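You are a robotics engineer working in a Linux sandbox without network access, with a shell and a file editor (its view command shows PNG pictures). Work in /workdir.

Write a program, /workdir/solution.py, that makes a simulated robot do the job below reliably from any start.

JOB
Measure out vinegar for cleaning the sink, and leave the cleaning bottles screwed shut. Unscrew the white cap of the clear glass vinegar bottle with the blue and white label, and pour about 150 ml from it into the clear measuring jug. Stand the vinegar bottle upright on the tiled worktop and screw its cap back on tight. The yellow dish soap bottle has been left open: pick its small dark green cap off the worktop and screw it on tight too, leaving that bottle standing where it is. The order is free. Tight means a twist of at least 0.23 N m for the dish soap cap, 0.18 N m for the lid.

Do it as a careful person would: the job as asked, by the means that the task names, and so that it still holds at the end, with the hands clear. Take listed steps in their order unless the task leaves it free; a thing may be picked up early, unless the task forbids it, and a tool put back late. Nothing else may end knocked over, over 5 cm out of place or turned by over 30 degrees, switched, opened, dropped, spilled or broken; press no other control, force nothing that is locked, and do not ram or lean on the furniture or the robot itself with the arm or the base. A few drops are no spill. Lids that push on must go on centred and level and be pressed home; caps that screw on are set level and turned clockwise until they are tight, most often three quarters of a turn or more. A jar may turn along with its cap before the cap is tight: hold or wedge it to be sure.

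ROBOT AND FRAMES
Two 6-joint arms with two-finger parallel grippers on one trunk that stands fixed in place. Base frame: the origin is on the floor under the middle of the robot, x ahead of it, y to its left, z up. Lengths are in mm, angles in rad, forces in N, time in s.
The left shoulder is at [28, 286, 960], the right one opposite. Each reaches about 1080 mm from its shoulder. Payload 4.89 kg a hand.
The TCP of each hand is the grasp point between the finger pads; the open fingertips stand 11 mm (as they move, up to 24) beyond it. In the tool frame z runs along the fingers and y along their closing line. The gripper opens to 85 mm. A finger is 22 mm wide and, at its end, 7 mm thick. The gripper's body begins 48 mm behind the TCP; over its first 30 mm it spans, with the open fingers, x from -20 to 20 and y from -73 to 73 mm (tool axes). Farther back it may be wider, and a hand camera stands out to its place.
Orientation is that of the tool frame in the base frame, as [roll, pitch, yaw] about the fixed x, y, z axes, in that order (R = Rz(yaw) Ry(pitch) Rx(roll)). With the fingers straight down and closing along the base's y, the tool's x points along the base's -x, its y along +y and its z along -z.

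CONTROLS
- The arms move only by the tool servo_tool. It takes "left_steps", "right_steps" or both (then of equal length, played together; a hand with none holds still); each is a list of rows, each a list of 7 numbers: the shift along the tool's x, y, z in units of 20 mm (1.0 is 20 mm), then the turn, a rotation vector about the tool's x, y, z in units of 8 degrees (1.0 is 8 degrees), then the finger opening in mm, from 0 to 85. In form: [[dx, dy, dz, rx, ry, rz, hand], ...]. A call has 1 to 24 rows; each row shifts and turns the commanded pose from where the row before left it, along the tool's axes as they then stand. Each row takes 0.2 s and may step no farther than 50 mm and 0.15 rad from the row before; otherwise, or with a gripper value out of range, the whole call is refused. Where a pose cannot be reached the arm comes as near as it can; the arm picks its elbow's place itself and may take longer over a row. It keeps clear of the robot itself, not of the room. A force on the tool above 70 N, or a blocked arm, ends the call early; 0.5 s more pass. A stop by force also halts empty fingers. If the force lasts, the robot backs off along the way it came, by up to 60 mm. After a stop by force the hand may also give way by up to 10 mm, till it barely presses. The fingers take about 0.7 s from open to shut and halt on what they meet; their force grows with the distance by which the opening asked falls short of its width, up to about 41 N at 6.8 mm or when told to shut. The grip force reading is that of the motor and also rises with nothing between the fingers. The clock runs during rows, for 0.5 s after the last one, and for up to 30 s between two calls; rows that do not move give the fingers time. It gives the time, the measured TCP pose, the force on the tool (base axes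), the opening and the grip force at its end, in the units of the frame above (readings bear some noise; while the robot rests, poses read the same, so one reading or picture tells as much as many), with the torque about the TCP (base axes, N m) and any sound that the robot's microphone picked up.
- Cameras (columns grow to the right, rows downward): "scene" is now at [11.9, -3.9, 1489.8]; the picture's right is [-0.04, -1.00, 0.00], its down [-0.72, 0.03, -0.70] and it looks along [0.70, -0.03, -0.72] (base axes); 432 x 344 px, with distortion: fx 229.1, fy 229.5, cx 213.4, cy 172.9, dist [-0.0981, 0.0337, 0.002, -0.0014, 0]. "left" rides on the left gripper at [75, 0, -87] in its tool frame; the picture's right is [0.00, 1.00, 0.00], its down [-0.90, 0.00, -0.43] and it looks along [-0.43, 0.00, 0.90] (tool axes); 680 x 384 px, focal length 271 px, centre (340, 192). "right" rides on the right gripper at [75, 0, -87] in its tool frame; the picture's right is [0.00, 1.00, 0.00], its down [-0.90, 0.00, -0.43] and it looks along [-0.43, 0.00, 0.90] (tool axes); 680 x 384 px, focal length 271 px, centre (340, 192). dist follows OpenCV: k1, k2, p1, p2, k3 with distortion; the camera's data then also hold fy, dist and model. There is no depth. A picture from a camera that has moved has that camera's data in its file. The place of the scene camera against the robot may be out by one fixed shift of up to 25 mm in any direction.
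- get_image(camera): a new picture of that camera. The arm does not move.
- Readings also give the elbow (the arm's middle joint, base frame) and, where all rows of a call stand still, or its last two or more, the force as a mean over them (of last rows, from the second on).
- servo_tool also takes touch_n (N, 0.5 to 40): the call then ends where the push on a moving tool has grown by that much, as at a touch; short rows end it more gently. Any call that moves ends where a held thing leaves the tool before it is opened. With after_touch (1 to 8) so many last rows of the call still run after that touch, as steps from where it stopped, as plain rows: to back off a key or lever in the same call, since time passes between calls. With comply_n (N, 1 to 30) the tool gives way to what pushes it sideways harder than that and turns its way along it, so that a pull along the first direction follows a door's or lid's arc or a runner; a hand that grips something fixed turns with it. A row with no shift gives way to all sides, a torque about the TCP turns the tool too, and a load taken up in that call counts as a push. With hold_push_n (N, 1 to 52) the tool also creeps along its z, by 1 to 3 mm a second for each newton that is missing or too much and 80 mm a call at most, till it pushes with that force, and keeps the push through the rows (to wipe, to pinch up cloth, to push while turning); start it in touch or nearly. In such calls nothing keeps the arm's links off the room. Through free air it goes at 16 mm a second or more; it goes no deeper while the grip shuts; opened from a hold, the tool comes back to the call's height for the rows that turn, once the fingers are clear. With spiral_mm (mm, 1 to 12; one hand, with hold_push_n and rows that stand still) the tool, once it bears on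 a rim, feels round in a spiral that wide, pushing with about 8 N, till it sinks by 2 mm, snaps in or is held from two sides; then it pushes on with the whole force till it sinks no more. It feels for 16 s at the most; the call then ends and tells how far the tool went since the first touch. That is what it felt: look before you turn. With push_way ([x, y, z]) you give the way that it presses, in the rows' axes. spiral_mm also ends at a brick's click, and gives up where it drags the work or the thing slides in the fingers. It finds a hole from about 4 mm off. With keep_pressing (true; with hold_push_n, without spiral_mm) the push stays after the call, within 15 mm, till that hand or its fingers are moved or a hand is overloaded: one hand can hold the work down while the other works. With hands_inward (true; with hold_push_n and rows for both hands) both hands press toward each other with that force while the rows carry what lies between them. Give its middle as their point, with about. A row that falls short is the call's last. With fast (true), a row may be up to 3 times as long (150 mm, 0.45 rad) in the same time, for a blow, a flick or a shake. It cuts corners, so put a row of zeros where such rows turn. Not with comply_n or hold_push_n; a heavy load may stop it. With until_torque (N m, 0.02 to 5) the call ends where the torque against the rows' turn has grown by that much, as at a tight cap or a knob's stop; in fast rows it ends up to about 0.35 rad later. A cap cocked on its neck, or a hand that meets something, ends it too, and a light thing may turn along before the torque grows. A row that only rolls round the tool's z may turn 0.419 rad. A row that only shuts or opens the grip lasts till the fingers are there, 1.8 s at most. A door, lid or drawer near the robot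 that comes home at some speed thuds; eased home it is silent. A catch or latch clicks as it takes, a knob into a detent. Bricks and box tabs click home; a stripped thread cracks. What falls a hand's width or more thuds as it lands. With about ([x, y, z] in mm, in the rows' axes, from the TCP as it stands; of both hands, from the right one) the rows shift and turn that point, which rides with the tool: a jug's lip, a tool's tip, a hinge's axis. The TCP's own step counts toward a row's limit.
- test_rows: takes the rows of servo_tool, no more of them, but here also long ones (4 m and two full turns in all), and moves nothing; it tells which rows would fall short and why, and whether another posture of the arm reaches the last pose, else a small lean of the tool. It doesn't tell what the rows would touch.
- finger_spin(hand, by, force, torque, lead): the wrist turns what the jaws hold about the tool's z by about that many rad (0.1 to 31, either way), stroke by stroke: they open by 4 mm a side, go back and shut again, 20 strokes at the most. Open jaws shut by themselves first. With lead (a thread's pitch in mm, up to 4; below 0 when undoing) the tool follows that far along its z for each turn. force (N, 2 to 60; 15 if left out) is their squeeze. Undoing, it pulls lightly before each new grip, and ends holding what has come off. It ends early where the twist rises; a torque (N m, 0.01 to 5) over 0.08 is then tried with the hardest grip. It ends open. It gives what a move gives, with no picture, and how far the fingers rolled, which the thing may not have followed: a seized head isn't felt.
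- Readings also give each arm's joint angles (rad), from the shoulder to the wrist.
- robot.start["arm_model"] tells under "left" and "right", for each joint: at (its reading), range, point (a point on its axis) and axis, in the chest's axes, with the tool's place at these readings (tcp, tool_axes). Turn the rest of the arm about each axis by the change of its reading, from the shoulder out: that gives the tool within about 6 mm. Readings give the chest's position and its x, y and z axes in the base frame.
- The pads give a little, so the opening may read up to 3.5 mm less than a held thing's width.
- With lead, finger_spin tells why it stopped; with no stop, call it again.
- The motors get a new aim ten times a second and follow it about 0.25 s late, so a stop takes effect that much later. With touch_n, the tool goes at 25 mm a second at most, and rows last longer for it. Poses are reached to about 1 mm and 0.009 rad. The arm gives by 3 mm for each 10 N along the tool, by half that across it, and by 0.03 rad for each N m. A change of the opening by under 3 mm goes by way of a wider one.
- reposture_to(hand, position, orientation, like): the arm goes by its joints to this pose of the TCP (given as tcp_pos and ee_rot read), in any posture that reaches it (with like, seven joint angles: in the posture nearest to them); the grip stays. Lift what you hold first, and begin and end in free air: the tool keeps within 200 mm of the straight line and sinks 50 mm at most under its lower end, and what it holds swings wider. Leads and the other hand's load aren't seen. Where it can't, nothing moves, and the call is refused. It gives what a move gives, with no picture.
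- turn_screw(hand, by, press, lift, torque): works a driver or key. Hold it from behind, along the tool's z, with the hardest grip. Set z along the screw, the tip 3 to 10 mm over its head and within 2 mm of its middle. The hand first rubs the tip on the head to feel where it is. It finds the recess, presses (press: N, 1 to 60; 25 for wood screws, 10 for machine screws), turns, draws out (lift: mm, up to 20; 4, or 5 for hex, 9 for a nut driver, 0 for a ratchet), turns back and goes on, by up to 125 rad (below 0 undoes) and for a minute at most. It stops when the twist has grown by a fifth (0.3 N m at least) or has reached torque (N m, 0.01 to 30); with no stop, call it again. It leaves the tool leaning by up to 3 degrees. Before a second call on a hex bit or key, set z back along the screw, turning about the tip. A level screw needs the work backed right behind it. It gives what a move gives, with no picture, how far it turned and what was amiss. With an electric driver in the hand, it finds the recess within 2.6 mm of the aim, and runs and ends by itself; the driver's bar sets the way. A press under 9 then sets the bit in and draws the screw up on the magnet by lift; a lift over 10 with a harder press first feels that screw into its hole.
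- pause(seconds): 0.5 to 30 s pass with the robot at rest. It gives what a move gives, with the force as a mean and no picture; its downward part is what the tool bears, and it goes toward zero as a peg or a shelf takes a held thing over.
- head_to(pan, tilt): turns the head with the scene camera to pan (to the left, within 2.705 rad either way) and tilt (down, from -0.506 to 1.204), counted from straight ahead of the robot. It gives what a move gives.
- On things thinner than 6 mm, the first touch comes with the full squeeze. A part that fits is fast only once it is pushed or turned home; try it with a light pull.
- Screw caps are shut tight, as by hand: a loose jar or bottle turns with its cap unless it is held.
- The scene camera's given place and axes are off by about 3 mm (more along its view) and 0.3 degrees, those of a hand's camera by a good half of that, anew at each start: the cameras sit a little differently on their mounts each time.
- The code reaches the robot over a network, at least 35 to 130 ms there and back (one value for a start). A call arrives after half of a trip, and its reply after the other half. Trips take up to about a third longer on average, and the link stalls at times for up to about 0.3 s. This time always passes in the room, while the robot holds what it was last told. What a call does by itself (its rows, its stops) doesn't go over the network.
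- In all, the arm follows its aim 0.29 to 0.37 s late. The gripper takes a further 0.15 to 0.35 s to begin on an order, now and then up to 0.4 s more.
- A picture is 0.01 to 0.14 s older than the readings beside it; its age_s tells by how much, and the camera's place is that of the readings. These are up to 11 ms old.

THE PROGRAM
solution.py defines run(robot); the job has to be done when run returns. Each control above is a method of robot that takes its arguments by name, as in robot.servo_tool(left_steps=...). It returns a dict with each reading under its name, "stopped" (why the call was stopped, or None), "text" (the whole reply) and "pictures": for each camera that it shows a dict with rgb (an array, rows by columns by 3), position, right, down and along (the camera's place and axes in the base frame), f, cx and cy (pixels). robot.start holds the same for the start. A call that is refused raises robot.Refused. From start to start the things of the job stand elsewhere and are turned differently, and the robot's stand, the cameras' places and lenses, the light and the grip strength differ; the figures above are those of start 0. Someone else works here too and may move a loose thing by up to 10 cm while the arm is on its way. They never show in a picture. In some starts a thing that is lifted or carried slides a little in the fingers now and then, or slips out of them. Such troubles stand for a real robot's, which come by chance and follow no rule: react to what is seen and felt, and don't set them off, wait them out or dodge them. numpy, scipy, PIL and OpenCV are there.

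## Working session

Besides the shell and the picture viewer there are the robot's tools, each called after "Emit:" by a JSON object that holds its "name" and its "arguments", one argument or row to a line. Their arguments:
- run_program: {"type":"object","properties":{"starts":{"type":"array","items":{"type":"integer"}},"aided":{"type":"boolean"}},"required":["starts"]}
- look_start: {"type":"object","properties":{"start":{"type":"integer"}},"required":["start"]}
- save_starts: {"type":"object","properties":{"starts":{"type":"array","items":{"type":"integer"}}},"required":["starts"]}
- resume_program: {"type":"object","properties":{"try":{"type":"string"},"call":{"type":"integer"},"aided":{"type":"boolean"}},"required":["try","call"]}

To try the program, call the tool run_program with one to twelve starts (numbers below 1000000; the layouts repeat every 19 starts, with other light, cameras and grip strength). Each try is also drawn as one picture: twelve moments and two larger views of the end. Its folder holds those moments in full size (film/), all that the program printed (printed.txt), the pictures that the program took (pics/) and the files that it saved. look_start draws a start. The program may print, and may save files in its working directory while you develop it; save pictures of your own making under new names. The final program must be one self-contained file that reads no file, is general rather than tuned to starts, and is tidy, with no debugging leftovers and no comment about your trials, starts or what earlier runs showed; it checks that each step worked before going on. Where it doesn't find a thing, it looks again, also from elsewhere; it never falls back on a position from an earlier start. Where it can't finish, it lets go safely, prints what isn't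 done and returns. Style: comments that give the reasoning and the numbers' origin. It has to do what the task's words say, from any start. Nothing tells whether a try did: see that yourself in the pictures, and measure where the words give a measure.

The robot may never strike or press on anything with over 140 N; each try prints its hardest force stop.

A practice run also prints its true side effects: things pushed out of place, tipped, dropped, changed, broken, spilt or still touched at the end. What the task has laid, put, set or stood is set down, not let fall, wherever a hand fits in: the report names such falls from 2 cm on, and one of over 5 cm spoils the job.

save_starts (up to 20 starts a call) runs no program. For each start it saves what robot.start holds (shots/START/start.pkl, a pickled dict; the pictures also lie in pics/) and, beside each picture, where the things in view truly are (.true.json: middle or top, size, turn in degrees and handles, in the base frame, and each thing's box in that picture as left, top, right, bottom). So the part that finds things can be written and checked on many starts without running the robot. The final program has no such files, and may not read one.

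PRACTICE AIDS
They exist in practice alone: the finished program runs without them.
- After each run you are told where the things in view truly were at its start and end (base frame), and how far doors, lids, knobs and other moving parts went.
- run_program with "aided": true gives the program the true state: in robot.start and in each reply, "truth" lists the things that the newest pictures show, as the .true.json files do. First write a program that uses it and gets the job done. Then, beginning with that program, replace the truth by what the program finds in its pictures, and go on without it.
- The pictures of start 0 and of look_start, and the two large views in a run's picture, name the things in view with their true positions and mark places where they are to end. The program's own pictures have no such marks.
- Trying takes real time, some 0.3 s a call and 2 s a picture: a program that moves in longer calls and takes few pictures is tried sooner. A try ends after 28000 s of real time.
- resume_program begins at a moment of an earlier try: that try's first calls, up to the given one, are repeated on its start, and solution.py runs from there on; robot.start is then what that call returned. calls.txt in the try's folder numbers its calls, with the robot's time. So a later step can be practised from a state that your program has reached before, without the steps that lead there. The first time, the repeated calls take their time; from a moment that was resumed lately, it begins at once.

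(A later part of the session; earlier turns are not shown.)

```bash
cd /workdir && cat dev/build.sh && wc -l dev/p*.py dev/final_v2.py && cat dev/p4.py
```

```text
#!/bin/sh
# build.sh [extra files]: solution.py = the four parts (+ dev extras such as log.py)
cd /workdir/dev && cat p1.py p2.py p3.py p4.py "$@" > ../solution.py && python3 -c "import ast;ast.parse(open('/workdir/solution.py').read())" && wc -l ../solution.py
   203 dev/p1.py
   239 dev/p2.py
    14 dev/p2_stub.py
   401 dev/p3.py
   642 dev/p4.py
    25 dev/pickeval.py
    30 dev/pickeval2.py
    32 dev/pickeval3.py
    14 dev/probe_seat.py
  1485 dev/final_v2.py
  3085 total


# ---------------------------------------------------------------------------- keeping track

MOVED = 15.0            # sightings of a thing that stands still differ by up to 10 mm


class Eyes:
    """Takes pictures and keeps the room's places up to date."""

    def __init__(self, hands, room):
        self.hands, self.room = hands, room
        self.mount_error = {"left": np.zeros(3), "right": np.zeros(3)}    # in the tool's frame

    def view(self, hand, masked=True, picture=None):
        """A view from a hand; unmasked for a close look, in which the fingers' balls would hide too much."""
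        picture = picture or self.hands.call("get_image", camera=hand)["pictures"][hand]
        pose, balls = self.hands.pose(hand), [np.zeros((0, 4))]
        if masked:
            fingers = gripper_balls(self.hands.width(hand))
            balls += [placed(b, pose) for b in (fingers[fingers[:, 2] > -70], self.room.load[hand]) if b is not None]
            balls.append(self.room.balls(OTHER[hand]))
        return View(picture, pose, self.mount_error[hand], np.vstack(balls))

    def locate(self, thing, views, anywhere=False, refine=True):
        """Seek a thing, near its last place if it has one, and note where it is. Tells if it was seen."""
        room = self.room
        last = room.places.get(thing)
        low, high = np.array([room.front, -650.0]), np.array([room.front + 450, room.left_end])
        if last is not None and not anywhere:      # someone may have moved it by 100 mm
            feet = lattice(np.maximum(low, last - 125), np.minimum(high, last + 125), 4.0)
        else:                # seen at under 20 degrees, the clutter's edges run together and match anything
            feet = lattice(low, high, 4.0)
            feet = feet[np.any([np.linalg.norm(feet - v.eye, axis=1) < 3 * (v.eye[2] - TOP) for v in views], axis=0)]
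        for other, place in room.places.items():
            if other is not thing:
                feet = feet[np.linalg.norm(feet[:, :2] - place, axis=1) > (thing.width + other.width) / 2 - 10]
        if len(feet) == 0:
            return False
        best, place = best_among(views, thing.outline, feet)
        stayed = last is not None and apart(place, last) < MOVED
        # A match where the thing last stood needs less proof, and one elsewhere needs more, unless
        # that place is seen to be empty.
        doubt = 0.75 if stayed else 1.0 if last is None or in_sight(views, thing, last) else 1.25
        if best < doubt * thing.sure or not (stayed or in_sight(views, thing, place)):
            return False
        if refine or not stayed:
            room.places[thing] = place
        if thing is JUG and (room.handle is None or not stayed):
            room.handle = find_handle(views, place)
        return True

    def nothing_moved(self, views, without=()):
        """Update the places of whatever the views show elsewhere; tells if there was no such thing."""
        before = dict(self.room.places)
        for thing in before:
            if thing not in without:
                self.locate(thing, views, refine=False)
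        return all(self.room.places[thing] is place for thing, place in before.items())

    def fit_top(self, bottle, views):
        """(whether it is open, its axis as each view has it) from close views of a bottle's top.

        Here and in the close looks below, the least merit is about half that of a true match.
        """
        for is_open, outline, least in ((True, bottle.open_top, 0.32), (False, bottle.shut_top, 0.22)):
            fits = [best_near([view], outline, self.room.places[bottle], 18.0, 1.0, is_open) for view in views]
            fits = [best_near([view], outline, place, 1.5, 0.25, is_open) for view, (_, place) in zip(views, fits)]
            if np.mean([best for best, _ in fits]) > least and apart(fits[0][1], fits[-1][1]) < 20:
                return is_open, [place for _, place in fits]
        raise Trouble(f"the top of the {bottle.name} is not to be seen")

    def upside_down(self, cap, view):
        """Whether a close view shows the inside of a cap that lies on the worktop."""
        return best_near([view], cap.hollow, self.room.places[cap], 1.0, 0.5, strict=True)[0] > 0.25

    @staticmethod
    def cap_reach(cap, views):
        """How far the held cap's lower edge lies beyond the TCP; it may have slid along the fingers.

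        The cap is the same in all the views, while the edges of what lies behind it differ.
        """
        lengths = np.arange(-2.0, 38.0, 0.5)
        merits = merit(view.round_thing(cap.gripped, view.tcp + np.outer(lengths, view.tool_axes[:, 2]))
                       for view in views)
        if merits.max() < 0.2:
            raise Trouble(f"the {cap.name} does not sit straight in the fingers")
        return lengths[merits.argmax()]


# ---------------------------------------------------------------------------- the job

NEWTONS_PER_ML = 0.00987          # vinegar weighs 1.006 g a ml
WANTED_ML = 150.0
TOLERANCE_ML = 12.0               # three times the noise of the difference of two 30 s weighings
LIGHT_TOUCH = 4.0                 # well over the 0.5 N of noise in the force reading
WOUND_UP = 2.7                    # a roll near the joint's end, which leaves most of a turn


class Job:
    """The bottle hand holds a bottle from the side while the cap hand works on it from above.

    Each task starts from what is known to be done, so it can be taken up again after trouble.
    """

    def __init__(self, robot):
        self.robot = robot
        self.hands = Hands(robot)
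        self.room = Room(self.hands)
        self.eyes = Eyes(self.hands, self.room)
        self.first_views = [self.eyes.view(hand, picture=robot.start["pictures"][hand]) for hand in OTHER]
        self.cap = self.bottle = None     # what the hands hold
        self.dip = 0.0                    # of the grasp on the bottle
        self.taken_from = None            # where the vinegar bottle stood, while it is in the air
        self.not_tight = {SOAP}
        self.full_weight = None           # of the open vinegar bottle before pouring, N
        self.poured, self.tilt = 0.0, 0.0     # ml so far, and the steepest tilt so far in degrees

    # ------------------------------------------------------------------------ moving about

    def move(self, hand, pose, **options):
        """A straight move that must not meet anything."""
        stopped = self.hands.line(hand, pose, **options)
        if stopped:
            raise Trouble(f"the {hand} arm was stopped: {stopped}")

    def go(self, hand, goal, without=(), then=()):
        """Go round things to a goal. The bottle hand has right of way, also for the poses in then."""
        poses = self.room.route(hand, goal, without, alone=hand == BOTTLE_HAND)
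        if hand == BOTTLE_HAND:
            self.make_room([*poses, *then])
        stopped = self.hands.follow(hand, poses + [goal])
        if stopped:
            raise Trouble(f"the {hand} arm was stopped: {stopped}")

    def go_to_first(self, poses):
        """Send the cap hand to the first of the poses that it can get to; tells if there was one."""
        for pose in poses[:40]:
            try:
                self.go(CAP_HAND, pose)
                return True
            except NoWay:
                pass
        return False

    def make_room(self, poses, always=False):
        """Have the cap hand step aside from these poses of the bottle hand."""
        balls = np.vstack([self.room.balls(BOTTLE_HAND, pose) for pose in poses])
        if always or gap_between(balls, self.room.balls(CAP_HAND)) < AMPLE_GAP:
            if not self.go_to_first(self.room.waiting_poses(balls)):
                raise NoWay(f"the {CAP_HAND} arm cannot step aside")

    def step_aside(self):
        self.make_room([self.hands.aim[BOTTLE_HAND]], always=True)

    def rise(self, height):
        """Take the cap hand straight up to a height over the worktop."""
        point, axes = self.hands.aim[CAP_HAND]
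        self.move(CAP_HAND, (above(point, height), axes), step=12)

    def resting_pose(self):
        """The bottle hand's pose high over the front edge, whence it sees most of the worktop."""
        return np.array([self.room.front - 50, -230.0, 1270.0]), side_axes(-0.1, 0.5)

    # ------------------------------------------------------------------------ looking

    def survey(self):
        """Find the worktop and, in three views together, the things on it."""
        hands, room, eyes = self.hands, self.room, self.eyes
        # Both poses are near those of the start, and 180 mm higher than the tallest bottle.
        self.move(CAP_HAND, (np.array([420.0, 300.0, 1320.0]), down_axes(0.0, 0.3)))
        views = [eyes.view(CAP_HAND)]
        if room.front is None:
            self.move(BOTTLE_HAND, (np.array([340.0, -250.0, 1320.0]), down_axes(0.0)))
            worktop = find_worktop(self.first_views + views) or find_worktop(views + [eyes.view(BOTTLE_HAND)])
            if worktop is None:
                raise Trouble("the worktop's edges are not to be seen")
            room.front, room.left_end = worktop
        hands.reposture(BOTTLE_HAND, self.resting_pose())
        self.move(BOTTLE_HAND, self.resting_pose())
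        self.move(CAP_HAND, (np.array([room.front - 30, 60.0, 1300.0]), down_axes(0.0, 0.3)))
        views += [eyes.view(BOTTLE_HAND), eyes.view(CAP_HAND)]
        things = SOAP, VINEGAR, JUG, GREEN_CAP        # the plainest first: a place found is taken
        for thing in things:
            eyes.locate(thing, views)
        for thing in things:
            if thing not in room.places or (thing is JUG and room.handle is None):
                self.search(thing, views)

    def search(self, thing, earlier_views=(), lost_at=None):
        """Look for a thing with the cap hand: from two sides where it last was, then all along
        the worktop. Tells if it was found."""
        room = self.room
        last = room.places.get(thing, lost_at)
        spots = [] if last is None else [last] * 2
        spots += [(room.front + 150, y) for y in np.arange(room.left_end - 280, -500, -280)]
        views, stood = list(earlier_views), []
        for spot in spots:
            if self.go_to_first([pose for pose in room.lookouts(spot, thing.width / 2, thing.height)
                                 if all(apart(pose[0], point) > 120 for point in stood)]):
                stood.append(self.hands.aim[CAP_HAND][0])
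                views.append(self.eyes.view(CAP_HAND))
                self.eyes.nothing_moved(views[-1:], (thing, self.bottle))
                if any(self.eyes.locate(thing, views[-n:], anywhere=len(stood) > 1) for n in (3, 1)):
                    return True
        return False

    def find(self, thing):
        if not self.search(thing):
            raise Trouble(f"the {thing.name} is not to be found standing on the worktop")

    def confirm(self, thing, view):
        """(whether the view shows the thing, whether all is still as the plan had it)."""
        planned = self.room.places[thing]
        seen = self.eyes.locate(thing, [view])
        calm = self.eyes.nothing_moved([view], (thing,))
        return seen, seen and calm and apart(planned, self.room.places[thing]) < MOVED

    def look_at_top(self, last_roll):
        """Find the held bottle's top exactly. Gives (whether it is open, the views).

        The two views are half a turn apart: their mean is free of the error of the camera's
        mount, and their difference measures that error for later views.
        """
        views = []
        for roll in (last_roll - math.copysign(math.pi, last_roll), last_roll):
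            point = above(self.room.places[self.bottle], self.bottle.height + LOOK_RISE)
            self.go(CAP_HAND, rolled_down(point, roll))
            views.append(self.eyes.view(CAP_HAND, masked=False))
        is_open, (first, second) = self.eyes.fit_top(self.bottle, views)
        self.room.places[self.bottle] = (first + second) / 2
        error = np.array([*(first - second) / 2, 0.0])
        views[0].eye -= error
        views[1].eye += error
        self.eyes.mount_error[CAP_HAND] += self.hands.pose(CAP_HAND)[1].T @ error
        return is_open, views

    # ------------------------------------------------------------------------ the bottle hand

    def grips(self, hand, thing):
        """Whether the opening fits a thing's width; the pads give by up to 3.5 mm."""
        return -4.5 < self.hands.width(hand) - thing.width < 2.5

    def hold(self, bottle):
        """Have a bottle stand in the hand; the vinegar is moved if the cap hand can't get at it."""
        if self.bottle is not bottle:
            self.release()
            self.grasp(bottle)
            if bottle is VINEGAR and self.room.cap_hand_gap(self.room.places[VINEGAR], SPARE_REACH) < 0:
                self.lift()
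        self.set_down()

    def grasp(self, bottle):
        """Grasp a standing bottle from the side, looking twice more on the way."""
        room = self.room
        seen = bottle in room.places
        for _ in range(5):
            if not seen:
                self.find(bottle)
            ways = room.side_grasps(bottle)
            if not ways:
                raise NoWay(f"there is no room to grasp the {bottle.name}")
            azimuth, self.dip = ways[0][2:]
            over, *lower = room.way_in(room.places[bottle], azimuth, self.dip)
            self.go(BOTTLE_HAND, over, then=lower)
            seen, as_planned = self.confirm(bottle, self.eyes.view(BOTTLE_HAND))
            if not as_planned or not self.eyes.nothing_moved([self.eyes.view(CAP_HAND)], (bottle,)):
                continue
            self.move(BOTTLE_HAND, room.way_in(room.places[bottle], azimuth, self.dip)[1], step=25)
            seen, as_planned = self.confirm(bottle, self.eyes.view(BOTTLE_HAND))
            if as_planned:
                _, stand_off, grasp = room.way_in(room.places[bottle], azimuth, self.dip)
                poses = [stand_off] + between(stand_off, grasp, 10, 1) + [grasp] * 2
                self.bottle = bottle
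                if self.hands.follow(BOTTLE_HAND, poses, touch_n=LIGHT_TOUCH):
                    raise Trouble(f"the hand met something on its way round the {bottle.name}")
                self.hands.grip(BOTTLE_HAND, 0)
                self.regrip()
                return
            self.move(BOTTLE_HAND, over)
        raise Trouble(f"the {bottle.name} is not where it was seen")
< truncated lines 297-353 >
...          self.find(JUG)
        self.hold(VINEGAR)
        if self.cap is not WHITE_CAP:
            self.unscrew()
        self.lay_down(keep_free=[room.vinegar_place(room.places[VINEGAR], self.dip)[0]])
        self.find(JUG)
        self.step_aside()
        upright = side_axes(0.0, self.dip).T
        point, axes = hands.pose(BOTTLE_HAND)
        mouth = axes.T @ (above(room.places[VINEGAR], VINEGAR.height) - point)
        self.lift()
        self.weigh(30)
        for _ in range(5):
            if self.poured > WANTED_ML - TOLERANCE_ML:
                self.set_down()
                return
            self.pour(mouth, upright)
        raise Trouble("the vinegar does not run")

    def bears_bottle(self, weight):
        """Even empty, the vinegar bottle would weigh more than 1.5 N."""
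        return weight > 1.5 and self.grips(BOTTLE_HAND, VINEGAR)

    def weigh(self, seconds):
        """Update the amount poured from the weight that the bottle has lost."""
        weight = self.hands.weigh(BOTTLE_HAND, seconds)
        if not self.bears_bottle(weight):
            raise Trouble("the vinegar bottle has slipped from the hand")
        self.full_weight = self.full_weight or weight
        self.poured = (self.full_weight - weight) / NEWTONS_PER_ML

    def pour(self, mouth, upright):
        """Go over the jug and, if it is still there, tilt the bottle step by step, weighing it."""
        hands, room = self.hands, self.room
        jug = room.places[JUG]
        azimuth, side = room.pouring_way(mouth, upright)

        def tilting(start, end, step):
            tilts = np.linspace(start, end, 2 + int(abs(end - start) / step))
            return [room.pouring_pose(jug, azimuth, side, math.radians(t), mouth, upright) for t in tilts]

        sweep = tilting(0, STEEPEST, 10)
        self.go(BOTTLE_HAND, sweep[0])
        self.find(JUG)
        if apart(jug, room.places[JUG]) > MOVED:
            return
        self.make_room(sweep)
        # At 6.5 N the vinegar stands at the label's top and reaches the lip at 85 degrees; the steps
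        # begin 5 degrees short of that, and sooner for a fuller bottle.
        tilt = max(self.tilt - 0.5, 80.0 - 20 * max(0.0, self.full_weight - 6.5))
        try:
            stopped = hands.follow(BOTTLE_HAND, tilting(0, tilt, 4) + tilting(tilt, tilt, 1))
            self.eyes.nothing_moved([self.eyes.view(CAP_HAND)])
            while (not stopped and apart(jug, room.places[JUG]) <= MOVED
                   and self.poured < WANTED_ML - 5 and tilt < STEEPEST):
                # The surface in the level bottle, 110 square cm, lies 15 cm behind the lip, so a degree
                # more pours 30 ml. A degree for each 50 ml that lack comes up to the amount from below.
                running = self.poured > 30
                step = max(0.15, (WANTED_ML - self.poured) / 50) if running else 2.0
                stopped = hands.follow(BOTTLE_HAND, tilting(tilt, tilt + step, 1))
                tilt += step
                self.tilt = max(self.tilt, tilt)
                if running:
                    hands.call("pause", seconds=8)      # the stream dies away
                self.weigh(25 if running else 5)
        finally:
            lean = math.degrees(math.acos(min(1.0, hands.aim[BOTTLE_HAND][1][2] @ upright[:, 2])))
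            back = tilting(lean, 0, 4.5)
            hands.follow(BOTTLE_HAND, between(hands.aim[BOTTLE_HAND], back[0], 20, 0.1) + back[1:])
        if stopped:
            raise Trouble(f"the {BOTTLE_HAND} arm was stopped: {stopped}")
        self.weigh(30)

    # ------------------------------------------------------------------------ the cap hand

    def grip_cap(self, cap, pose):
        """Go down round a cap by touch and grip it."""
        if self.hands.line(CAP_HAND, pose, step=5, touch_n=LIGHT_TOUCH + 1):
            raise Trouble(f"the fingers met something on their way round the {cap.name}")
        self.hands.centre(CAP_HAND, pose)
        self.hands.grip(CAP_HAND, 0)
        self.cap, self.room.load[CAP_HAND] = cap, np.array([[0.0, 0.0, 14.0, 20.0]])
        self.check_cap()
        self.room.places.pop(cap, None)

    def check_cap(self):
        if not self.grips(CAP_HAND, self.cap):
            raise Trouble(f"the {self.cap.name} is not in the fingers")

    def open_cap_hand(self):
        self.hands.grip(CAP_HAND, CAP_OPENING)
        self.cap = self.room.load[CAP_HAND] = None

    def unscrew(self):
        """Take the cap off the held bottle, if it has it on, and keep it in the hand."""
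        bottle = self.bottle
        self.hands.opening[CAP_HAND] = CAP_OPENING
        if self.look_at_top(-WOUND_UP)[0]:
            return
        # The pads then cover the cap but not the collar under it.
        self.grip_cap(bottle.cap, rolled_down(above(self.room.places[bottle], bottle.height + 6), -WOUND_UP))
        self.not_tight.add(bottle)
        for force in (40, 60, 60):
            if "come off" in self.hands.spin(CAP_HAND, by=-15, force=force, lead=-THREAD_PITCH):
                self.rise(bottle.height + LOOK_RISE)
                self.check_cap()
                return
        raise Trouble(f"the {bottle.cap.name} does not come off")

    def pick_up(self, cap):
        """Pick a cap off the worktop, looking twice more on the way.

        One that has fallen or been moved may have to be fetched from beside a thing, with the
        hand leaning away from it, or be turned over first.
        """
        room = self.room
        seen = cap in room.places
        for _ in range(7):
            if not seen or room.way_down(room.places[cap], cap)[0] <= SAFE_GAP:
                self.release()          # the other arm hides it or is in the way
            if not seen:
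                self.find(cap)
            for lean in (0.0, 0.6, -0.6, 0.9):
                gap, axes = room.way_down(room.places[cap], cap, lean)
                if gap > SAFE_GAP:
                    break
            else:
                raise NoWay(f"there is no room to pick up the {cap.name}")
            for height in (OVER_ALL, HOVER):
                self.go(CAP_HAND, (above(room.places[cap], height), axes), without=(cap,))
                view = self.eyes.view(CAP_HAND)
                seen, as_planned = self.confirm(cap, view)
                if not as_planned:
                    break
            else:
                upside_down = self.eyes.upside_down(cap, view)
                if not (upside_down and self.turn_over(cap)):
                    middle = room.places[cap] - (0.0 if upside_down else cap.rounding) * axes[:2, 0]
                    self.grip_cap(cap, (above(middle, skimming_height(axes)), axes))
                    self.rise(HOVER)
                    self.check_cap()
                    if not upside_down and not lean:
                        return
                    self.lay_down(for_turning=upside_down)
        raise Trouble(f"the {cap.name} cannot be picked up")

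    def turn_over(self, cap):
        """Tip a cap onto its side and from there onto its rim. Tells if there was room for that."""
        self.release()
        yaw = self.room.turning_yaw(self.room.places[cap], cap)
        if yaw is None:
            return False
        flat, on_side = cap.height / 2, cap.width / 2
        first, second = (self.room.quarter_turn(self.room.places[cap], yaw, heights)
                         for heights in ((flat, on_side), (on_side, flat)))
        self.go(CAP_HAND, shifted(first[0], 40 * UP), without=(cap,))
        # While the hand swings back, its fingers stay close by the cap, so that it can't roll off.
        for way_there, turn in (([], first), (second[-2:0:-1], second)):
            for poses, opening in ((way_there + turn[:1], 0), (turn[1:], cap.width + 8)):
                if self.hands.follow(CAP_HAND, poses[:-1]) or self.hands.line(CAP_HAND, poses[-1], step=4):
                    raise Trouble(f"the hand was stopped while it turned the {cap.name} over")
                self.hands.grip(CAP_HAND, opening)
        self.open_cap_hand()
        self.rise(HOVER)
        return True

    def lay_down(self, keep_free=(), for_turning=False):
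        """Set the held cap, if there is one, on a free spot of the worktop."""
        cap = self.cap
        if cap is None:
            return
        lean = round(math.asin(self.hands.aim[CAP_HAND][1][2, 0]), 1)
        place, axes = self.room.cap_place(cap, lean, keep_free, for_turning)
        self.go(CAP_HAND, (above(place, 45), axes))
        if not self.hands.line(CAP_HAND, (above(place, 10), axes), step=2, touch_n=LIGHT_TOUCH):
            raise Trouble(f"the {cap.name} did not meet the worktop")
        self.check_cap()
        self.open_cap_hand()
        self.room.places[cap] = place
        self.rise(HOVER)

    def seat_cap(self):
        """Set the held cap over the held bottle's neck, down to the thread."""
        hands, bottle, cap = self.hands, self.bottle, self.cap
        is_open, views = self.look_at_top(WOUND_UP)
        self.check_cap()
        if not is_open:
            raise Trouble(f"the mouth of the {bottle.name} is not to be seen")
        height = bottle.height + self.eyes.cap_reach(cap, views)
        on_rim = rolled_down(above(self.room.places[bottle], height), WOUND_UP)
        self.move(CAP_HAND, shifted(on_rim, 7 * UP), step=15)
        hands.centre(CAP_HAND, shifted(on_rim, 7 * UP))
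        if not hands.line(CAP_HAND, shifted(on_rim, -(cap.depth + 8) * UP), step=2, touch_n=LIGHT_TOUCH):
            raise Trouble(f"the {cap.name} did not meet the neck")
        # A cap that has caught on the rim is pressed; if that won't do, it feels round for the neck.
        for feeling in ({}, {}, {"spiral_mm": 6}):
            if hands.pose(CAP_HAND)[0][2] > on_rim[0][2] - cap.depth / 2:
                hands.follow(CAP_HAND, [hands.aim[CAP_HAND]] * 8, hold_push_n=8, **feeling)
        if hands.pose(CAP_HAND)[0][2] > on_rim[0][2] - 3:      # the picture gives the cap's edge to 3 mm
            raise Trouble(f"the {cap.name} does not go over the neck")

    def tighten_cap(self):
        """Turn the seated cap clockwise till it is tight, let go and see that it is on."""
        hands, bottle, cap = self.hands, self.bottle, self.cap
        # The first 5.3 rad, the joint's range, go in one grip, so that the fingers never open on a
        # loose cap. A twist of 0.15 N m is well over the thread's friction and short of tight.
        for _ in range(2):
            point, axes = hands.aim[CAP_HAND]
            snug = hands.follow(CAP_HAND, [(point, rot(-UP * 0.14 * i) @ axes) for i in range(1, 20)],
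                                hold_push_n=4, until_torque=0.15)
            if snug:
                break
        self.check_cap()
        if snug and WOUND_UP - hands.roll(CAP_HAND) < 2.0:
            raise Trouble(f"the {cap.name} jams after less than a third of a turn")
        if not snug and not self.cap_is_fast():
            raise Trouble(f"the thread of the {cap.name} has not taken")
        for _ in range(3):
            if "torque asked" in hands.spin(CAP_HAND, by=12, force=30, lead=THREAD_PITCH, torque=cap.torque):
                break
        else:
            raise Trouble(f"the {cap.name} does not come tight")
        self.open_cap_hand()
        self.rise(bottle.height + LOOK_RISE)
        if self.eyes.fit_top(bottle, [self.eyes.view(CAP_HAND, masked=False)])[0]:
            raise Trouble(f"the {bottle.name} is still open")
        self.not_tight.discard(bottle)

    def cap_is_fast(self):
        """Try the held cap with a light pull; one that is not fast ends lifted clear of the neck."""
        pose = self.hands.aim[CAP_HAND]
        fast = self.hands.line(CAP_HAND, shifted(pose, 20 * UP), step=2, touch_n=10)
        if fast:
            self.hands.line(CAP_HAND, pose)
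        return bool(fast)

    def shut(self, bottle):
        """Fetch a bottle's cap, screw it on tight and take both hands away."""
        if bottle not in self.not_tight:
            return
        # After trouble, the cap may sit askew in the fingers or on the neck, so it is taken afresh.
        self.lay_down()
        if bottle.cap not in self.room.places:
            self.hold(bottle)
            self.unscrew()
        if self.cap is None:
            self.pick_up(bottle.cap)
        self.hold(bottle)
        self.seat_cap()
        self.tighten_cap()
        self.step_aside()
        self.release()

    # ------------------------------------------------------------------------ the whole

    def recover(self):
        """After trouble: the bottle stands, a cap is held only if it is free, and a lost one is sought."""
        cap, point = self.cap, self.hands.aim[CAP_HAND][0]
        on_neck = (self.bottle in self.room.places
                   and np.linalg.norm(point - above(self.room.places[self.bottle], self.bottle.height)) < 30)
        if cap is None or not self.grips(CAP_HAND, cap) or self.cap_is_fast():
            self.open_cap_hand()
        if point[2] < TOP + OVER_ALL:
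            self.rise(point[2] - TOP + 45)      # off a neck or the worktop
        if self.taken_from is not None and not self.bears_bottle(self.hands.weigh(BOTTLE_HAND, 1)):
            self.taken_from = self.room.load[BOTTLE_HAND] = None
            self.room.places[VINEGAR] = self.hands.pose(BOTTLE_HAND)[0][:2]
        self.release()
        if cap is not self.cap and not on_neck:
            self.search(cap, lost_at=point[:2])

    def let_go(self):
        """Set down whatever is still held and take both hands clear."""
        self.recover()
        self.lay_down()
        self.step_aside()

    def attempt(self, task, tries):
        """Run a task, recovering before each further try. Tells if it came to its end."""
        for again in range(tries):
            try:
                if again:
                    self.recover()
                task()
                return True
            except (Trouble, self.robot.Refused) as trouble:
                print(f"Trouble: {trouble}")
        return False

    def run(self):
        if self.attempt(self.survey, 2):
            # The vinegar comes first, as it can then be stood out of the way to the soap bottle.
            for task in (self.measure_vinegar, lambda: self.shut(VINEGAR), lambda: self.shut(SOAP)):
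                if not self.attempt(task, 3):
                    self.attempt(self.recover, 2)
            self.attempt(self.let_go, 2)
        undone = [f"the {bottle.name} is not screwed shut" for bottle in self.not_tight]
        if abs(self.poured - WANTED_ML) > 2 * TOLERANCE_ML:
            undone.append(f"the jug has not got {WANTED_ML:.0f} ml of vinegar")
        undone += [f"the {thing.name} is still in the hand" for thing in (self.bottle, self.cap) if thing]
        print(f"Poured {self.poured:.0f} ml by weight.", "Not done: " + "; ".join(undone) if undone else "All done.")


def run(robot):
    Job(robot).run()
```

```bash
cd /workdir && cat dev/p2.py
```

```text
# ---------------------------------------------------------------------------- the things

# Colours are taken from logarithms, as (brightness, red - green, green - blue, teal), so that
# exposure and colour cast drop out of a difference. A cue weighs the step from outside an outline
# to inside it; its weights are about one over the step that the thing makes.
PLAIN = (0, 0, 0, 0)
BRIGHTER, DARKER = (6, 0, 0, 0), (-6, 0, 0, 0)
GREYER = (0, -12, -12, 0)        # glass and label against the reddish tiles
LESS_RED = (0, -12, 0, 0)
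YELLOWER = (0, 0, 3, 0)
GREENER = (0, 0, 0, 4)


def wall(low, high, n, cue=PLAIN):
    """n samples on either flank of a round wall from low to high, each given as (radius, height).

    A sample is (radius, height, slope, flank, angle from the side that faces the camera, cue).
    """
    slope = (high[0] - low[0]) / (high[1] - low[1])
    heights = low[1] + (np.arange(n) + 0.5) / n * (high[1] - low[1])
    return [(low[0] + slope * (z - low[1]), z, slope, flank, 0.0, *cue) for z in heights for flank in (-1, 1)]


def arc(radius, height, n, cue=PLAIN, span=2.8, middle=0.0):
    """n samples on a level circle, by default on its half that faces the camera."""
    return [(radius, height, 0.0, 0, middle + span * ((i + 0.5) / n - 0.5), *cue) for i in range(n)]


def far_arc(radius, height, n, cue=PLAIN, span=3.3):
    return arc(radius, height, n, cue, span, math.pi)


@dataclass(frozen=True, eq=False)
class Thing:
    """A round thing of the job. All sizes are measured from pictures."""
    name: str
    height: float
    width: float
    hull: tuple      # (radius, height) of upright cylinders that enclose it
    outline: list
    sure: float      # a match this good is the thing: midway between its own and the clutter's


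@dataclass(frozen=True, eq=False)
class Cap(Thing):
    gripped: list    # what the fingers leave in sight of its outline
    hollow: list     # its inner rim and floor, which show if it lies upside down
    rounding: float  # by how much its rounded top edge draws the outline's match toward the camera
    depth: float     # how far it sinks over the neck before the thread begins
    torque: float    # half as much again as the job asks: the wrist's reading has 0.03 N m of noise


@dataclass(frozen=True, eq=False)
class Bottle(Thing):
    cap: Cap
    open_top: list   # outlines for a close look from above
    shut_top: list


WHITE_CAP = Cap(
    "white cap", 18.0, 32.0, hull=((16, 18),), sure=0.42, rounding=1.7, depth=11.0, torque=0.29,
    outline=arc(16, 0, 8) + wall((16, 1), (16, 17), 2) + arc(15.3, 17.5, 8) + far_arc(15.7, 17.5, 14, LESS_RED),
    gripped=arc(16, 0.5, 14, span=2.2) + far_arc(15, 17, 14, span=2.4),
    hollow=arc(14.2, 18, 8, DARKER, span=2.0) + far_arc(13.5, 2, 8, span=2.0))
GREEN_CAP = Cap(
    "green cap", 16.0, 27.0, hull=((14, 16),), sure=0.48, rounding=0.5, depth=9.5, torque=0.345,
    outline=arc(13.5, 0, 10, GREENER) + wall((13.5, 1), (13.5, 15), 2, GREENER) + far_arc(13, 15, 12, GREENER),
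    gripped=arc(13.5, 0.5, 14, span=2.2) + far_arc(12.8, 15.5, 14, span=2.4),
    hollow=arc(11.7, 16, 8, DARKER, span=2.0) + far_arc(11, 2, 8, span=2.0))
VINEGAR = Bottle(
    "vinegar bottle", 233.0, 66.0, hull=((34, 150), (26, 185), (17, 237)), sure=0.31, cap=WHITE_CAP,
    outline=(arc(32, 2, 10, GREYER) + wall((33, 5), (33, 120), 12, GREYER)     # foot and label
             + arc(33, 120, 6) + far_arc(30, 122, 6)                           # the label's blue top line
             + wall((32, 135), (14, 190), 5)                                   # shoulder
             + arc(16, 214, 4, BRIGHTER) + wall((16, 215), (16, 235), 2, BRIGHTER)
             + far_arc(15, 235, 6, BRIGHTER)),                                 # white cap
    open_top=(arc(16, 215, 14, BRIGHTER, span=3.2) + arc(13.5, 218, 14, DARKER)    # white collar
              + arc(10.5, 232, 8, BRIGHTER) + far_arc(12.8, 232, 14)),             # glass rim
    shut_top=arc(16, 214, 12) + wall((16, 214), (16, 233), 4) + arc(15.3, 235, 8) + far_arc(15.3, 234, 20))
SOAP = Bottle(
    "dish soap bottle", 186.0, 60.0, hull=((31, 145), (15, 190)), sure=0.38, cap=GREEN_CAP,
    outline=(arc(29.5, 1, 8) + wall((30, 5), (30, 110), 8)
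             + arc(30, 40, 6, BRIGHTER, span=2.2) + arc(30, 110, 8, YELLOWER, span=2.4)    # white label
             + wall((29, 125), (12, 158), 4, YELLOWER) + wall((10.5, 168), (10.5, 186), 2, YELLOWER)),
    open_top=arc(8.2, 186, 24, DARKER, span=2 * math.pi) + far_arc(10.3, 186, 12, YELLOWER),
    shut_top=[(radius, 173 + height, *rest) for radius, height, *rest in GREEN_CAP.outline])
JUG = Thing(
    "measuring jug", 145.0, 120.0, hull=((60, 145),), sure=0.3,
    outline=(arc(48.5, 1, 14, GREYER) + far_arc(48, 3, 12) + wall((49, 5), (59, 144), 10, GREYER)
             + arc(59, 144, 12) + far_arc(59, 145, 16, GREYER)))
THREAD_PITCH = 3.0               # the usual pitch of such bottle caps
# Straight edges (from, to) on the left of a jug whose handle points along x: the handle's upright
# and level bars, and the spout's flank.
JUG_EDGES = (((95, 8, 40), (95, 8, 120)), ((92, 10, 132), (64, 10, 132)), ((-48, 34, 145), (-74, 3, 143)))


# ---------------------------------------------------------------------------- seeing

class View:
    """A picture from a hand at a pose, ready for matching outlines; balls cover the robot in it."""

    def __init__(self, picture, pose, mount_error, balls):
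        self.tcp, self.tool_axes = pose
        self.eye = np.array(picture["position"], float) + self.tool_axes @ mount_error
        self.axes = np.array([picture["right"], picture["down"], picture["along"]], float)
        self.focal = picture["f"]
        self.middle = np.array([picture["cx"], picture["cy"]]) - 0.5      # pixel 0 spans 0 to 1
        # The offset of 20 keeps the logarithm from swelling the grain in the shadows.
        red, green, blue = cv2.split(np.log(cv2.GaussianBlur(np.float32(picture["rgb"]), (0, 0), 0.8) + 20))
        self.colour = cv2.merge([(red + green + blue) / 3, red - green, green - blue,
                                 green - red - abs(green - blue)])
        # Edges as (cos, sin) of twice their normal's angle, so that either polarity counts and
        # clutter averages out. Slopes under 3 % a pixel, about the grain, count less.
        dx, dy = (cv2.Sobel(self.colour, -1, *order, scale=1 / 8) * np.float32([1, 2, 2, 0])
                  for order in ((1, 0), (0, 1)))
        xx, yy, xy = (dx * dx).sum(axis=2), (dy * dy).sum(axis=2), (dx * dy).sum(axis=2)
        power = xx + yy + 0.03 ** 2
        self.edges = cv2.GaussianBlur(cv2.merge([(xx - yy) / power, 2 * xy / power]), (0, 0), 0.8)
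        # What the robot covers, tested at every fourth pixel, and the picture's border tell nothing.
        rows, columns = red.shape
        v, u = np.mgrid[1.5:rows:4, 1.5:columns:4]
        rays = np.dstack([u - self.middle[0], v - self.middle[1], np.full(u.shape, self.focal)]) @ self.axes
        covered = hidden(self.eye, self.eye + 10 * rays.reshape(-1, 3), balls).reshape(u.shape)
        self.free = cv2.resize(np.float32(~covered), (columns, rows))
        self.free[:3] = self.free[-3:] = self.free[:, :3] = self.free[:, -3:] = 0

    def pixels(self, points):
        seen = (points - self.eye) @ self.axes.T
        return np.float32(self.middle + self.focal * seen[..., :2] / np.maximum(seen[..., 2:], 1.0))

    def along(self, points, tangents, cues, real=True):
        """Sums over curves (rows of points) that have their inside on the left: of the samples
        in sight, of their edges, of the samples with a cue, and of their cues."""
        def sample(layer, pixels):
            return cv2.remap(layer, pixels, None, cv2.INTER_LINEAR)

        at = self.pixels(points)
        way = self.pixels(points + tangents) - at
        out = way[..., ::-1] * np.float32([-1, 1]) / (np.linalg.norm(way, axis=2, keepdims=True) + 1e-6)
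        edges = sample(self.edges, at)
        edge = edges[..., 0] * (out[..., 0] ** 2 - out[..., 1] ** 2) + edges[..., 1] * 2 * out.prod(axis=2)
        step = sample(self.colour, at - 2 * out) - sample(self.colour, at + 2 * out)
        seen = sample(self.free, at) * real
        terms = 1, edge, np.any(cues, axis=-1), np.tanh((step * cues).sum(axis=2))
        return np.array([(seen * term).sum(axis=1) for term in terms]) / points.shape[1]

    def round_thing(self, outline, feet):
        """The same sums for an upright round thing with the middle of its foot at each of feet."""
        outline = np.array(outline)
        (radius, height, slope, flank, angle), cues = outline.T[:5], outline[:, 5:]
        x, y, z = (self.eye - feet).T[..., None]
        # A line of sight grazes a cone at the angle with this cosine.
        grazing = (radius + slope * (z - height)) / (np.hypot(x, y) + 1e-6)
        angle = np.arctan2(y, x) + angle + flank * np.arccos(np.clip(grazing, -1, 1))
        cos, sin, level = np.cos(angle), np.sin(angle), flank == 0
        points = feet[:, None] + np.dstack(np.broadcast_arrays(radius * cos, radius * sin, height))
        tangents = np.dstack(np.broadcast_arrays(
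            flank * slope * cos - level * sin, flank * slope * sin + level * cos, flank))
        return self.along(points, tangents, cues, level | (abs(grazing) < 1))


def merit(sums, strict=False):
    """How well curves match, up to 1, from the views' sums.

    It is the mean edge; a quarter of a curve or more counts as blank, so that a glimpse can't win.
    Unless strict, it loses little where colours tell nothing, as in an overexposed picture.
    """
    seen, edge, cued, cue = sum(sums)
    agreement = (cue + 1e-6) / (cued + 1e-6)
    share = 0.2 + agreement if strict else 0.8 + agreement / 2
    return edge / (np.maximum(seen, 0.5) + 0.25) * np.clip(share, 0, 1)


def match(views, outline, feet, strict=False):
    return np.concatenate([merit([view.round_thing(outline, some) for view in views], strict)
                           for some in np.array_split(feet, 1 + len(feet) // 4000)])


def in_sight(views, thing, place):
    """Whether the views would show about half of a thing at a place, enough to tell if it is there."""
    return sum(view.round_thing(thing.outline, above(place, 0)[None])[0, 0] for view in views) > 0.45


def lattice(low, high, step):
    """Points on the worktop between two corners."""
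    x, y = np.mgrid[low[0]:high[0]:step, low[1]:high[1]:step]
    return np.column_stack([x.ravel(), y.ravel(), np.full(x.size, TOP)])


def best_near(views, outline, place, reach, step, strict=False):
    """(merit, place) of an outline's best match within reach of a place."""
    feet = lattice(place - reach, place + reach + step / 2, step)
    merits = match(views, outline, feet, strict)
    return merits.max(), feet[merits.argmax(), :2]


def best_among(views, outline, feet):
    """The same among coarse feet, of which the four best that lie apart are refined."""
    merits, peaks = match(views, outline, feet), []
    for _ in range(4):
        peak = feet[merits.argmax()]
        peaks.append(best_near(views, outline, peak[:2], 5.0, 0.5))
        merits[np.linalg.norm(feet - peak, axis=1) < 12] = -1
    return max(peaks, key=lambda p: p[0])


def find_handle(views, place):
    """The azimuth of the jug's handle, or None unless one side beats all others by a quarter."""
    azimuths = np.radians(np.arange(0, 360, 1.5))
    turns = Rotation.from_rotvec(np.outer(-azimuths, UP)).as_matrix()
    edges = [np.linspace(a, b, 6) for a, b in JUG_EDGES]
    edges += [edge[::-1] * [1, -1, 1] for edge in edges]
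    points = above(place, 0) + np.vstack(edges) @ turns
    tangents = np.vstack([np.gradient(edge, axis=0) for edge in edges]) @ turns
    merits = merit(view.along(points, tangents, GREYER) for view in views)
    best = azimuths[merits.argmax()]
    rival = merits[np.cos(azimuths - best) < math.cos(0.4)].max()
    return best if merits.max() > max(0.12, 1.25 * rival) else None


def find_worktop(views):
    """(x of the worktop's front edge, y of its left end), or None.

    They are the outermost straight lines at which reddish tiles meet grey. At the front that is
    the lower edge of the tiled face, 60 mm down.
    """
    def outermost(points, tangent):
        merits = merit([view.along(points, np.array(tangent), GREYER) for view in views], strict=True)
        return points[np.argmax(merits > 0.6 * merits.max()), 0] if merits.max() > 0.2 else None

    x, y = np.mgrid[250.0:750:2, -400.0:500:10]
    front = outermost(np.dstack([x, y, np.full(x.shape, TOP - 60)]), (0, 1, 0))
    if front is None:
        return None
    y, x = np.mgrid[1000.0:350:-2, front[0] + 20:front[0] + 260:5]
    end = outermost(np.dstack([x, y, np.full(x.shape, TOP)]), (1, 0, 0))
    return None if end is None else (front[0], end[1])
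```

```bash
cd /workdir && cat dev/p1.py; sed -n 295,356p dev/p4.py
```

```text
"""Pour 150 ml of vinegar into the measuring jug and leave both cleaning bottles screwed shut.

The right hand holds a bottle from the side, so that it cannot turn, while the left hand works its
cap from above. Things are found by matching their outlines in the hand cameras' pictures, and are
looked at again before each grasp. The amount poured is the weight that the bottle loses.

Lengths are in mm, angles in rad and forces in N, in the base frame unless a comment says
otherwise. A pose is (point, axes), with the tool's axes as columns; a place is (x, y).
"""
import math
from dataclasses import dataclass

import cv2
import numpy as np
from scipy.spatial.transform import Rotation

UP = np.array([0.0, 0.0, 1.0])
TOP = 903.0                      # height of the worktop; the things' heights count from it
CAP_HAND, BOTTLE_HAND = "left", "right"
OTHER = {"left": "right", "right": "left"}


class Trouble(Exception):
    """A step did not work out."""


class NoWay(Trouble):
    """An arm has no clear way to where it should go; it has not moved."""


# ---------------------------------------------------------------------------- geometry

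def rot(vector):
    return Rotation.from_rotvec(vector).as_matrix()


def rotvec(matrix):
    return Rotation.from_matrix(matrix).as_rotvec()


def arc_cos(cosine):
    return math.acos(min(1.0, max(-1.0, cosine)))


def heading(angle):
    return np.array([math.cos(angle), math.sin(angle), 0.0])


def above(place, height):
    """The point so high over a place on the worktop."""
    return np.array([place[0], place[1], TOP + height])


def apart(a, b):
    return math.hypot(a[0] - b[0], a[1] - b[1])


def side_axes(azimuth, dip):
    """Tool axes with the fingers along an azimuth, dipped below level, and the camera on top."""
    z = heading(azimuth) * math.cos(dip) - UP * math.sin(dip)
    x = heading(azimuth) * math.sin(dip) + UP * math.cos(dip)
    return np.column_stack([x, np.cross(z, x), z])


def down_axes(yaw, lean=0.0):
    """Tool axes with the fingers down, the camera facing along yaw, leaning that way by lean."""
    return rot(UP * yaw) @ rot([0.0, -lean, 0.0]) @ np.diag([-1.0, 1.0, -1.0])


def between(a, b, step, turn):
    """Poses (point, axes) from a, left out, to b, at most step mm and turn rad apart."""
    shift, swing = b[0] - a[0], rotvec(a[1].T @ b[1])
    n = max(1, math.ceil(np.linalg.norm(shift) / step), math.ceil(np.linalg.norm(swing) / turn))
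    return [(a[0] + shift * i / n, a[1] @ rot(swing * i / n)) for i in range(1, n + 1)]


def shifted(pose, shift):
    return pose[0] + shift, pose[1]


# ---------------------------------------------------------------------------- the arms

# Link lengths as robot.start["arm_model"] gives them.
UPPER_ARM, FOREARM, WRIST_ASIDE, WRIST_LINK, WRIST_TO_TCP = 425.0, 392.0, 134.0, 100.0, 242.0
CAMERA_IN_TOOL = np.array([75.0, 0.0, -87.0])
ARM_BASE = {"left": np.array([60.0, 420.0, 960.0]), "right": np.array([60.0, -420.0, 960.0])}


@dataclass
class Posture:
    """An arm at a pose or, if that is not in reach, about as near to it as the arm comes."""
    in_reach: bool
    joints: list
    elbow: np.ndarray
    wrist: np.ndarray
    inward: np.ndarray      # the axis of shoulder and elbow, pointing toward the trunk


def solve_arm(hand, pose):
    """The posture for a pose.

    The elbow is always up. The bottle hand works with its wrist flipped, so that the forearm
    lies above a level gripper and not below it, where the worktop is.
    """
    point, axes = pose
    side = 1.0 if hand == "right" else -1.0
    flip = -1.0 if hand == BOTTLE_HAND else 1.0
    along = axes[:, 2]
    centre = point - WRIST_TO_TCP * along - ARM_BASE[hand]
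    radius = max(WRIST_ASIDE, math.hypot(centre[0], centre[1]))
    swing = math.atan2(centre[1], centre[0]) - side * math.asin(WRIST_ASIDE / radius)
    out, inward = heading(swing), side * heading(swing + math.pi / 2)
    nod = math.atan2(-flip * along @ out, -flip * along[2])
    link = out * math.cos(nod) - UP * math.sin(nod)
    wrist = centre - WRIST_LINK * link
    far, high = wrist @ out, wrist[2]
    bend = arc_cos((far ** 2 + high ** 2 - UPPER_ARM ** 2 - FOREARM ** 2) / (2 * UPPER_ARM * FOREARM))
    lift = math.atan2(far, high) - math.atan2(FOREARM * math.sin(bend), UPPER_ARM + FOREARM * math.cos(bend))
    pitch = (lift + bend - nod + 1.3) % (2 * math.pi) - 1.3
    yaw = arc_cos(along @ inward)
    roll = side * math.atan2(link @ axes[:, 1], -link @ axes[:, 0])
    # The joints' ranges less a margin. Elbow and wrist also keep off their singular postures, and
    # the wrist's yaw keeps the camera off the forearm.
    in_reach = (radius > WRIST_ASIDE + 40 and -1.5 < lift < 1.8 and 0.2 < bend < 2.75
                and -1.08 < pitch < 4.6 and 0.3 < yaw < 2.55 and abs(roll) < 2.98)
    elbow = UPPER_ARM * (out * math.sin(lift) + UP * math.cos(lift))
    return Posture(in_reach, [side * swing, lift, 0.0, bend, pitch, flip * yaw, roll],
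                   ARM_BASE[hand] + elbow, ARM_BASE[hand] + wrist, inward)


def reaches(hand, poses, spare=0.0):
    """Whether the arm reaches all the poses, with so many mm to spare."""
    outward = (pose[0] - ARM_BASE[hand] for pose in poses)
    return all(solve_arm(hand, shifted(pose, spare * way / np.linalg.norm(way))).in_reach
               for pose, way in zip(poses, outward))


def chain(a, b, radius, n):
    """n balls (x, y, z, radius) from a to b."""
    balls = np.full((n, 4), float(radius))
    balls[:, :3] = a + np.arange(n)[:, None] / max(1, n - 1) * (b - a)
    return balls


def gripper_balls(opening):
    """Balls round the gripper's body, knuckles, fingers and camera, from their given sizes, in the tool's frame."""
    finger, knuckle = opening / 2 + 4.0, 35.0 + opening / 5
    return np.vstack([
        chain(np.array([0, 0, -262.0]), np.array([0, 0, -105.0]), 44, 6),
        chain(np.array([0, -knuckle, -62]), np.array([0, knuckle, -62]), 24, 5),
        [[0, s * (finger + aside), z, 12] for s in (-1, 1) for aside, z in ((0, 6), (2, -12), (9, -32))],
        [[80, 0, -103, 33]]])


def placed(balls, pose):
    """Balls that ride with the tool, in the base frame."""
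    return np.column_stack([pose[0] + balls[:, :3] @ pose[1].T, balls[:, 3]])


def arm_balls(hand, pose, opening):
    """Balls round a whole arm. The links' radii and side offsets are measured from pictures."""
    posture = solve_arm(hand, pose)
    elbow, wrist, inward = posture.elbow, posture.wrist, posture.inward
    centre = pose[0] - WRIST_TO_TCP * pose[1][:, 2]
    return np.vstack([
        chain(ARM_BASE[hand] + 138 * inward, elbow + 138 * inward, 60, 8),
        chain(elbow + 155 * inward, elbow, 66, 4),
        chain(elbow + 7 * inward, wrist - 127 * inward, 48, 12),
        chain(wrist - 145 * inward, wrist, 46, 5),
        chain(wrist + 0.2 * (wrist - centre), centre, 46, 4),
        placed(gripper_balls(opening), pose)])


def rolled_down(point, roll):
    """The cap hand's pose, fingers down at a point, with its last joint at roll."""
    reach = point - ARM_BASE[CAP_HAND]
    radius = max(WRIST_ASIDE, math.hypot(reach[0], reach[1]))
    return point, down_axes(math.atan2(reach[1], reach[0]) + math.asin(WRIST_ASIDE / radius) + roll)


def gap_to_posts(balls, posts):
    """The least distance from balls to upright cylinders (x, y, radius, z of the top)."""
    if len(posts) == 0:
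        return math.inf
    posts = np.asarray(posts, float)
    aside = np.linalg.norm(balls[:, None, :2] - posts[:, :2], axis=2) - posts[:, 2]
    over = balls[:, 2:3] - posts[:, 3]
    outside = np.hypot(np.maximum(aside, 0), np.maximum(over, 0))
    return (outside + np.minimum(np.maximum(aside, over), 0) - balls[:, 3:]).min()


def gap_between(a, b):
    """The least distance between the balls of two arms, less the 15 mm that the robot itself insists on."""
    return (np.linalg.norm(a[:, None, :3] - b[:, :3], axis=2) - a[:, 3:] - b[:, 3]).min() - 15.0


def hidden(eye, points, balls):
    """Which of the points lie behind a ball, seen from eye."""
    rays, centres = points - eye, balls[:, :3] - eye
    far = np.linalg.norm(rays, axis=1)[:, None]
    along = rays @ centres.T / far
    aside = (centres ** 2).sum(axis=1) - along ** 2
    return ((aside < balls[:, 3] ** 2) & (along > 0) & (along < far)).any(axis=1)
        self.set_down()
        self.hands.grip(BOTTLE_HAND, 85)
        point, axes = self.hands.pose(BOTTLE_HAND)
        over, stand_off, _ = self.room.way_in(point, math.atan2(axes[1, 2], axes[0, 2]), self.dip)
        stand_off[0][2] = max(stand_off[0][2], point[2])      # it is higher if the bottle has slipped down
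        self.make_room([stand_off, over])
        self.move(BOTTLE_HAND, stand_off, step=15)
        self.bottle = None
        self.move(BOTTLE_HAND, over)
        self.go(BOTTLE_HAND, self.resting_pose())
        self.eyes.nothing_moved([self.eyes.view(BOTTLE_HAND)])

    def lift(self):
        """Take the held vinegar bottle off the worktop."""
        up = side_axes(0.0, self.dip)[2]
        self.taken_from = self.room.places.pop(VINEGAR)
        self.room.load[BOTTLE_HAND] = np.vstack([
            chain(up * (low - GRIP_HEIGHT), up * (high - GRIP_HEIGHT), radius, n)
            for low, high, radius, n in ((25, 135, 35, 4), (170, 220, 21, 3))])
        self.move(BOTTLE_HAND, shifted(self.hands.aim[BOTTLE_HAND], 20 * UP), step=5)

    def set_down(self):
        """Stand the vinegar bottle on the worktop, if it is in the air, and keep hold of it."""
        if self.taken_from is None:
            return
        place, azimuth = self.room.vinegar_place(self.taken_from, self.dip)
        standing = self.room.way_in(place, azimuth, self.dip)[2]
        self.go(BOTTLE_HAND, shifted(standing, 30 * UP))
        # 8 N are the bottle's weight and a little more.
        if not self.hands.line(BOTTLE_HAND, shifted(standing, -15 * UP), step=2, touch_n=8):
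            raise Trouble("the vinegar bottle did not meet the worktop")
        self.taken_from = self.room.load[BOTTLE_HAND] = None
        self.room.places[VINEGAR] = place
        self.regrip()

    # ------------------------------------------------------------------------ pouring

    def measure_vinegar(self):
        """Open the vinegar bottle, pour what still lacks into the jug and stand the bottle down."""
        if self.poured > WANTED_ML - TOLERANCE_ML:
            return
        hands, room = self.hands, self.room
        if JUG not in room.places:
            self.find(JUG)
        self.hold(VINEGAR)
        if self.cap is not WHITE_CAP:
            self.unscrew()
        self.lay_down(keep_free=[room.vinegar_place(room.places[VINEGAR], self.dip)[0]])
        self.find(JUG)
        self.step_aside()
        upright = side_axes(0.0, self.dip).T
        point, axes = hands.pose(BOTTLE_HAND)
        mouth = axes.T @ (above(room.places[VINEGAR], VINEGAR.height) - point)
        self.lift()
        self.weigh(30)
        for _ in range(5):
            if self.poured > WANTED_ML - TOLERANCE_ML:
                self.set_down()
                return
            self.pour(mouth, upright)
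        raise Trouble("the vinegar does not run")
```

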